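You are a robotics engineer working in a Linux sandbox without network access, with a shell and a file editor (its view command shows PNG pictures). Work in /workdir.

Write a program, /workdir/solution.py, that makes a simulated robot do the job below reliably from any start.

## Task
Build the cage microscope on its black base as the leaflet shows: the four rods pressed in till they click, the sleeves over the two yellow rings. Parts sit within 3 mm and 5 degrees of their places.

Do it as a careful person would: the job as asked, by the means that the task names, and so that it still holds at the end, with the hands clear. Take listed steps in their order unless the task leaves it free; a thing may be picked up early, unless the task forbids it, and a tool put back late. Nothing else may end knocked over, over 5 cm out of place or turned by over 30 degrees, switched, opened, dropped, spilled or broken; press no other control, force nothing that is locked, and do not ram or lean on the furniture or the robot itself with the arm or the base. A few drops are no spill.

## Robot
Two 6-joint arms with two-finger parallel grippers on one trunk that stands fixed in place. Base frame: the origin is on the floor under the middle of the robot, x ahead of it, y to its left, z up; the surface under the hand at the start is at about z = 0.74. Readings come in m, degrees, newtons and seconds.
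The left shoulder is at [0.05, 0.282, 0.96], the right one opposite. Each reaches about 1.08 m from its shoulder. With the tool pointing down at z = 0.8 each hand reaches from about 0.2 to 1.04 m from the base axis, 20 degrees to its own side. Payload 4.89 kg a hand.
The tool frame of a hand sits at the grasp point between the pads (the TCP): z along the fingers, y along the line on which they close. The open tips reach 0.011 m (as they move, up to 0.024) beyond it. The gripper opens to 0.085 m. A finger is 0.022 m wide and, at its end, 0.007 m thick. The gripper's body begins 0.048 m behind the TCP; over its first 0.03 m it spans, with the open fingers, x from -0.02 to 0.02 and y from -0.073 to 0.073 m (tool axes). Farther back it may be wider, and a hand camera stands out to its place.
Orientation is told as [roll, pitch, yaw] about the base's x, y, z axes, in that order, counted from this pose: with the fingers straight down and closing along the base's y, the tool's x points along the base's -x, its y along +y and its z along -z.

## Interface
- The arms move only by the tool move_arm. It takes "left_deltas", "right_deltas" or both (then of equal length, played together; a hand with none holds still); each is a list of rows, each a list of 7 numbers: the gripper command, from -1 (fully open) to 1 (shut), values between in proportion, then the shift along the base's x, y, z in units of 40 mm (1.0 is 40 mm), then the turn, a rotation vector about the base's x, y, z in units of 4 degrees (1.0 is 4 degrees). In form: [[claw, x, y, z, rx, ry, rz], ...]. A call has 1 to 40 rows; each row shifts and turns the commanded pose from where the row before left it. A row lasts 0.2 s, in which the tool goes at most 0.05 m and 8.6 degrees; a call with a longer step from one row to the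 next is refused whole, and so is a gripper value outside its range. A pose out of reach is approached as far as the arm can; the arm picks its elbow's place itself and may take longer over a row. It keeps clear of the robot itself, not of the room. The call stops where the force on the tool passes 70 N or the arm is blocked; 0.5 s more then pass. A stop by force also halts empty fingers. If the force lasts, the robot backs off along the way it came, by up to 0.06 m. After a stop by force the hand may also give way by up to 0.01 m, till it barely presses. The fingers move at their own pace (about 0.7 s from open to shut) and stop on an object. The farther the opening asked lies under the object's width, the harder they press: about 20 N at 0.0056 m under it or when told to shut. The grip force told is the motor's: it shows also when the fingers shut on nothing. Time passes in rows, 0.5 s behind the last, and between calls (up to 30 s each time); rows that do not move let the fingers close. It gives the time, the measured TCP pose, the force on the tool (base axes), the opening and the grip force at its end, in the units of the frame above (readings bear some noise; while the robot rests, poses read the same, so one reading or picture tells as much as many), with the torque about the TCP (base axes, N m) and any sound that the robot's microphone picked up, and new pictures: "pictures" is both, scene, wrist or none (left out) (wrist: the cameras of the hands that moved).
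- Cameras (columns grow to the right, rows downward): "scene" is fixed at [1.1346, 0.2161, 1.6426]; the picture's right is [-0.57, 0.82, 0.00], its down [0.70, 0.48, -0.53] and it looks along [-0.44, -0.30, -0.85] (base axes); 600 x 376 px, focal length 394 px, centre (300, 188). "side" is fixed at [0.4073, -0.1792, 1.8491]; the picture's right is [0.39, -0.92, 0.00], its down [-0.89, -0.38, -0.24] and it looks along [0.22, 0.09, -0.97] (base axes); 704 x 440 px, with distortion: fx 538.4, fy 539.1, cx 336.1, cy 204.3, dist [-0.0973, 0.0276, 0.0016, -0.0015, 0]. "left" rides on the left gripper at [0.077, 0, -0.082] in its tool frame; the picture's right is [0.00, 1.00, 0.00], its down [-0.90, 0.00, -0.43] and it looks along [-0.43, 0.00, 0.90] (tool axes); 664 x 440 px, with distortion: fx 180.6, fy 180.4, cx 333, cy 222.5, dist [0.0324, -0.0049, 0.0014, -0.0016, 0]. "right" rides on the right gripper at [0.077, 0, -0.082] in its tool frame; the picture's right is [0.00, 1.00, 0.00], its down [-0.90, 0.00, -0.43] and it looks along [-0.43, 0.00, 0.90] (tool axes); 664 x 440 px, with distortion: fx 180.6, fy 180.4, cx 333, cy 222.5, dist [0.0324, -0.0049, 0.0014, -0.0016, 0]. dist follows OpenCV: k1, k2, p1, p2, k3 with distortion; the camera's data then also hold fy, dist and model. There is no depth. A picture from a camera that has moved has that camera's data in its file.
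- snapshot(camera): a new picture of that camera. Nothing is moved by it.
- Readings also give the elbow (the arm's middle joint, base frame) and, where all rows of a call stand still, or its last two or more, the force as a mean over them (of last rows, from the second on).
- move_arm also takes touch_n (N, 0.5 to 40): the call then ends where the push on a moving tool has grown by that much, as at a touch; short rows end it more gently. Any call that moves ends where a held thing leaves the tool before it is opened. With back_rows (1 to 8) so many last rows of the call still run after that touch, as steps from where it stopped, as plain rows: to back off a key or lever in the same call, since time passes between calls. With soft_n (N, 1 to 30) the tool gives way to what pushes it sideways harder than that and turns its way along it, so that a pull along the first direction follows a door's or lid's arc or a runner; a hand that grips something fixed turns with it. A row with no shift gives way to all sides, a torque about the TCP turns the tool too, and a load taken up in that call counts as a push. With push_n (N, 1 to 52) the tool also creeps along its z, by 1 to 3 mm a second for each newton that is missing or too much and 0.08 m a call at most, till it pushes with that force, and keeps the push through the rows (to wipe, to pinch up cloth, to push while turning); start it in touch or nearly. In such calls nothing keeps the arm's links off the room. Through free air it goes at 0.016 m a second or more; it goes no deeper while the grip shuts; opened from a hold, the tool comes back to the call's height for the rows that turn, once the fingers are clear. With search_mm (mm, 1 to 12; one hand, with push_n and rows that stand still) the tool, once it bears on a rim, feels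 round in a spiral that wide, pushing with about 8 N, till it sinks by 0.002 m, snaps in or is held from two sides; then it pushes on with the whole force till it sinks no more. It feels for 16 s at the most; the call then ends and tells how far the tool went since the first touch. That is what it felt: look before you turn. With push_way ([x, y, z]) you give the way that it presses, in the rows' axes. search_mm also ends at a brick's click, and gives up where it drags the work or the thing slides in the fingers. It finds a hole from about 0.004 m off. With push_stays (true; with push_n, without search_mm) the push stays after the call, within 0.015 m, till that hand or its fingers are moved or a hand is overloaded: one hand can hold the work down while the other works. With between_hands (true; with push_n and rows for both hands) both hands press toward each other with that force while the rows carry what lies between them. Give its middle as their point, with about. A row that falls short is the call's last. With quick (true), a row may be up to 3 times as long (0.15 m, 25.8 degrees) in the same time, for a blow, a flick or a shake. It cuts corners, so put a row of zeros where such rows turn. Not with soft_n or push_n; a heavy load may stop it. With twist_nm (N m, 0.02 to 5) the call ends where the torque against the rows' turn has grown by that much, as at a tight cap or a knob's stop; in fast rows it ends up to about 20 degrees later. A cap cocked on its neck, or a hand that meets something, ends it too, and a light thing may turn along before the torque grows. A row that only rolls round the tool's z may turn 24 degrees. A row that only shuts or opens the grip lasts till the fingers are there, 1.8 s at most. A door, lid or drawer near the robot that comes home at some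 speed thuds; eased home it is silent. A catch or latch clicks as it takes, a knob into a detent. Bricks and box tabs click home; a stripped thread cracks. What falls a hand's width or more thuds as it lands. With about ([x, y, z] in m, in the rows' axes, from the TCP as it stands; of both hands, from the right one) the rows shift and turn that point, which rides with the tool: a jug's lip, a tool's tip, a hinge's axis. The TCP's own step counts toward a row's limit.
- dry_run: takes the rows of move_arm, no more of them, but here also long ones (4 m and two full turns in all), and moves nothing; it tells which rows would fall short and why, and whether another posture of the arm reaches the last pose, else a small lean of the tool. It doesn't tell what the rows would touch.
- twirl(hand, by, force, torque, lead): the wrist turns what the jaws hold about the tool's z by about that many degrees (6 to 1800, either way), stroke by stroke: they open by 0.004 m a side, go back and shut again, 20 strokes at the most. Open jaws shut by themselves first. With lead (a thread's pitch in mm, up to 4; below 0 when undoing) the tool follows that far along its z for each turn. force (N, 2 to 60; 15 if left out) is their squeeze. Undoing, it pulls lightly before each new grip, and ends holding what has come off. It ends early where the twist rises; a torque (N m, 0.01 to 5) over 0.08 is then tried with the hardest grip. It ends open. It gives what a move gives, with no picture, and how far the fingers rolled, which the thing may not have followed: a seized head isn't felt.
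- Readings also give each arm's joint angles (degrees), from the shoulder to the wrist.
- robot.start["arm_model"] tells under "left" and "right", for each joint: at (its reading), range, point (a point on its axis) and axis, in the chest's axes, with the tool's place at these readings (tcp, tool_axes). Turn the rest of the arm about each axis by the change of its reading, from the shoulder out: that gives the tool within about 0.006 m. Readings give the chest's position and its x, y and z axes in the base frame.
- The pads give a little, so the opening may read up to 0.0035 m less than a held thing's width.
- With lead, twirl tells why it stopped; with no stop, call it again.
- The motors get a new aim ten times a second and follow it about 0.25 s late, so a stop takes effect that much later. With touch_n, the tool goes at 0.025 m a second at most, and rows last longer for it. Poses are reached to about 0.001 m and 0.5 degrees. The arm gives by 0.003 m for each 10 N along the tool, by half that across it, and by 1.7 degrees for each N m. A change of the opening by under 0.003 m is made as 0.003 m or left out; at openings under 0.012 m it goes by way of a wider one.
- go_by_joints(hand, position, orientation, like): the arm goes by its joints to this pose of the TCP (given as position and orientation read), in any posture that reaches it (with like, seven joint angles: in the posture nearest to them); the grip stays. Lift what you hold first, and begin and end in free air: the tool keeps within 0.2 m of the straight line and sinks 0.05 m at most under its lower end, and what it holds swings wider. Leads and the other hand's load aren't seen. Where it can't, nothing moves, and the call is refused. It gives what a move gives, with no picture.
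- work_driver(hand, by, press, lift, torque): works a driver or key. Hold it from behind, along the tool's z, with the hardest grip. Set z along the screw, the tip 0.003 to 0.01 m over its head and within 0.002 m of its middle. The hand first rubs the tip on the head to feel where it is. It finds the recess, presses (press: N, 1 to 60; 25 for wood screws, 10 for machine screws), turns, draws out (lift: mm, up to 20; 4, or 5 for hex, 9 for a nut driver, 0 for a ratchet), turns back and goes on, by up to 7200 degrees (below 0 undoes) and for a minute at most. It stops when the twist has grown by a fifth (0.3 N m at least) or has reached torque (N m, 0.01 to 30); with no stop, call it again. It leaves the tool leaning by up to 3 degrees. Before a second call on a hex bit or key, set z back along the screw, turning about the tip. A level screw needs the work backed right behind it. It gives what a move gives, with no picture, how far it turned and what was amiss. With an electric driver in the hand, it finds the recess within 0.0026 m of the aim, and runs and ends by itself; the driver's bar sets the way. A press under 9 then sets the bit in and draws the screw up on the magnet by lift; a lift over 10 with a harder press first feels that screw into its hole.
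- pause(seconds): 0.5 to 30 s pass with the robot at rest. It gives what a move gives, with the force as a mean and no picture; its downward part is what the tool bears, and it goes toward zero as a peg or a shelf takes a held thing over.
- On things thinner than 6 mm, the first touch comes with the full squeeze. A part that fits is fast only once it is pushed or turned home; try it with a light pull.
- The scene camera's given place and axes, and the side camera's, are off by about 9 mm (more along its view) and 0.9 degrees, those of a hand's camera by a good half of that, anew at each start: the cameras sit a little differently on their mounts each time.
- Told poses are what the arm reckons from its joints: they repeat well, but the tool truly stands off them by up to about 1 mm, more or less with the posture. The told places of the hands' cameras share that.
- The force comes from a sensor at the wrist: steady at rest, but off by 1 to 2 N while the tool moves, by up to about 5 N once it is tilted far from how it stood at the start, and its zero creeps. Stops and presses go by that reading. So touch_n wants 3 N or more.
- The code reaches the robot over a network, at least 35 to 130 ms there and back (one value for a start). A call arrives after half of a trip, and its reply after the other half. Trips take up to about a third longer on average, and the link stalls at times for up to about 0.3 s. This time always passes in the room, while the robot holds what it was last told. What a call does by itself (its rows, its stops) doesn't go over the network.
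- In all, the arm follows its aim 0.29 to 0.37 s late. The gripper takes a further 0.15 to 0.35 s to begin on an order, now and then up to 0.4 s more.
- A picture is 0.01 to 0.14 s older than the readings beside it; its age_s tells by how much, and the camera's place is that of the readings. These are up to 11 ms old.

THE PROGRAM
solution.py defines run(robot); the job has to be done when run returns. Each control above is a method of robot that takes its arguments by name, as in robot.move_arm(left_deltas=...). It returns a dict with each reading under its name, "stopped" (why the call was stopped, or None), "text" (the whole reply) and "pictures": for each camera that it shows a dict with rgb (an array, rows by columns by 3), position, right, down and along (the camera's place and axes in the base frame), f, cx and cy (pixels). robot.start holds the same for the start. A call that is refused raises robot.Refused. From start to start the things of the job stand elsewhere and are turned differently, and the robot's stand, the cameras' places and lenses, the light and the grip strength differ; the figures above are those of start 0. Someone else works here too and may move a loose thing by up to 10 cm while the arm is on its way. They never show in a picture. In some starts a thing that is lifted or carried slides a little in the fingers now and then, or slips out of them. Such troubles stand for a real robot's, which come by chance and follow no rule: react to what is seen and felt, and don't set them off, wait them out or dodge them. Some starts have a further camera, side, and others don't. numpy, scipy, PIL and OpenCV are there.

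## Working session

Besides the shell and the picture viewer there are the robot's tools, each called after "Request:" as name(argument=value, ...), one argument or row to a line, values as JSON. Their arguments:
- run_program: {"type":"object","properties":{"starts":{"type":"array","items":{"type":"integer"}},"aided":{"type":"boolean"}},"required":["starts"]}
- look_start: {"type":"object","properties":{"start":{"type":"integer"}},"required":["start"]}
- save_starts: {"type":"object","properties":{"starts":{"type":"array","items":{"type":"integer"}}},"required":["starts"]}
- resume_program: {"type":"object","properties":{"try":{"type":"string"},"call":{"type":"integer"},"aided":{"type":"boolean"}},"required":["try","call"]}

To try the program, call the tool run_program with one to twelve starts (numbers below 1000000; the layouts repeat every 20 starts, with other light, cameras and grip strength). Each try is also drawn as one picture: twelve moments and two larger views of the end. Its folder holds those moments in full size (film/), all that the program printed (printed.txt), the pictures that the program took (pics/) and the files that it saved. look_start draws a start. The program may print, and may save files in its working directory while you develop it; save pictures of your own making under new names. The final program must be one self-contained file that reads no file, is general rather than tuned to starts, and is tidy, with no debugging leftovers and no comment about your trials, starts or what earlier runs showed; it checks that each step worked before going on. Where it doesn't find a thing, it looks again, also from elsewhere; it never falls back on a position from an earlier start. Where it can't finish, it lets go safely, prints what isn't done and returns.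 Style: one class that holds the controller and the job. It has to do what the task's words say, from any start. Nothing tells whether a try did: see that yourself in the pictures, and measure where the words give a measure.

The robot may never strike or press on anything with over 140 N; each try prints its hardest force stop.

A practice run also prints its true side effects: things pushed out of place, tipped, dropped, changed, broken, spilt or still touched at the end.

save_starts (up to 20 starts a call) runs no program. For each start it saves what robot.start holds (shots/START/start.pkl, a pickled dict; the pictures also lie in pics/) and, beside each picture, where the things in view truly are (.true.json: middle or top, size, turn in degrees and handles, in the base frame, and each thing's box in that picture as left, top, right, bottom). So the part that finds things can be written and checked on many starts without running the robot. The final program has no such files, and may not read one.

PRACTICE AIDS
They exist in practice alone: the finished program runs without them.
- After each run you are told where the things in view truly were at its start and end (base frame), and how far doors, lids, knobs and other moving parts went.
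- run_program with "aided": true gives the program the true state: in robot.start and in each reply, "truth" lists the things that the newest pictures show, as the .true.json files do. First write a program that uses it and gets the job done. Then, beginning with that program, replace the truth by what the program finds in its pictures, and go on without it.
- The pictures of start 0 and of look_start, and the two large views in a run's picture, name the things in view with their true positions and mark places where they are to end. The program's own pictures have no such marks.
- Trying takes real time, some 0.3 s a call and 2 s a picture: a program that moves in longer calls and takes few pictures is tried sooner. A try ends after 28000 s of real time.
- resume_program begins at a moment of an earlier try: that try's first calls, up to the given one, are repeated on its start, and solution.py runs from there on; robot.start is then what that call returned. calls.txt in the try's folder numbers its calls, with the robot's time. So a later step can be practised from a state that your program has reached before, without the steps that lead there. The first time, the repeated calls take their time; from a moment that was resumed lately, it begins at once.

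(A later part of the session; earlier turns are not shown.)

View /workdir/ends_043.png

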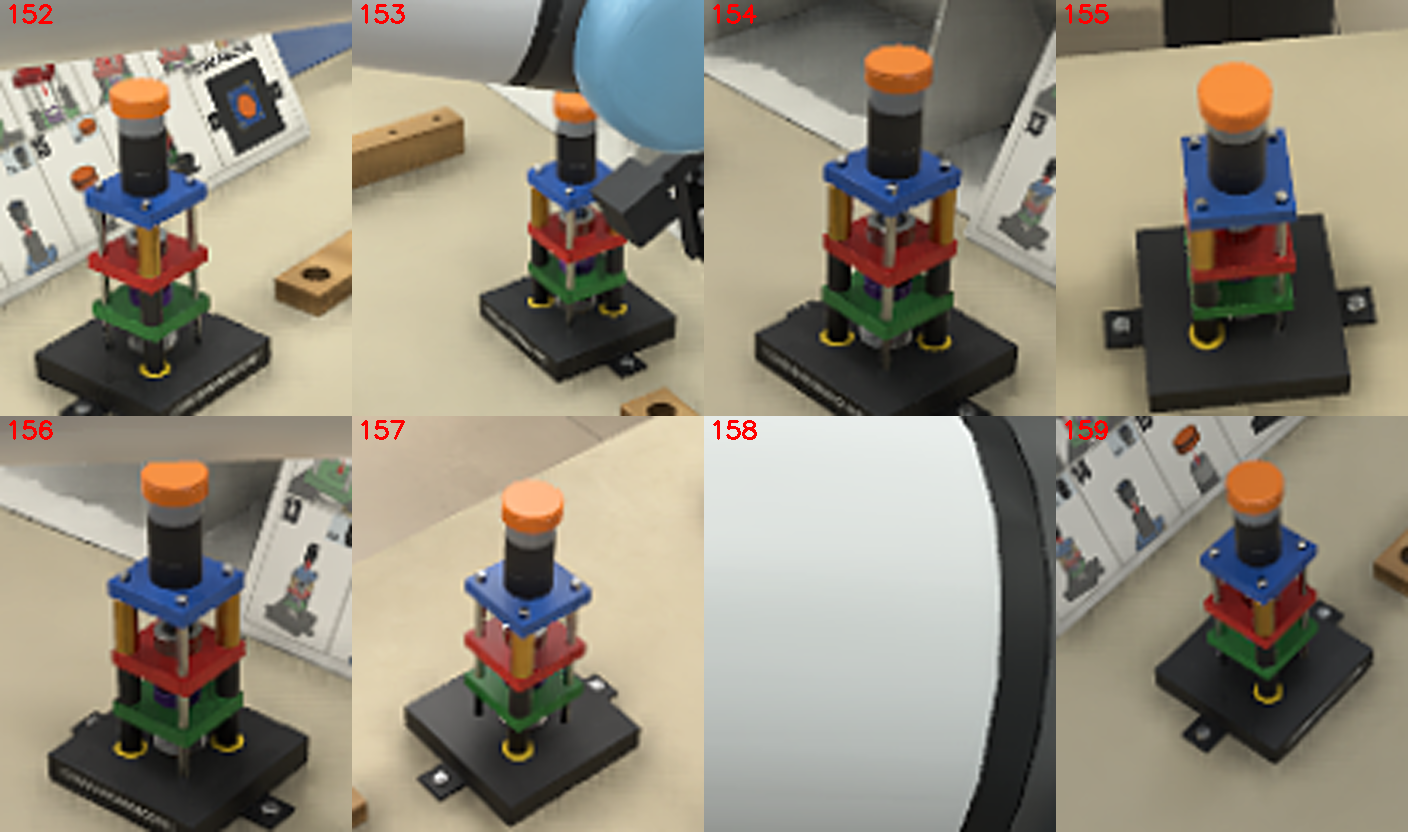

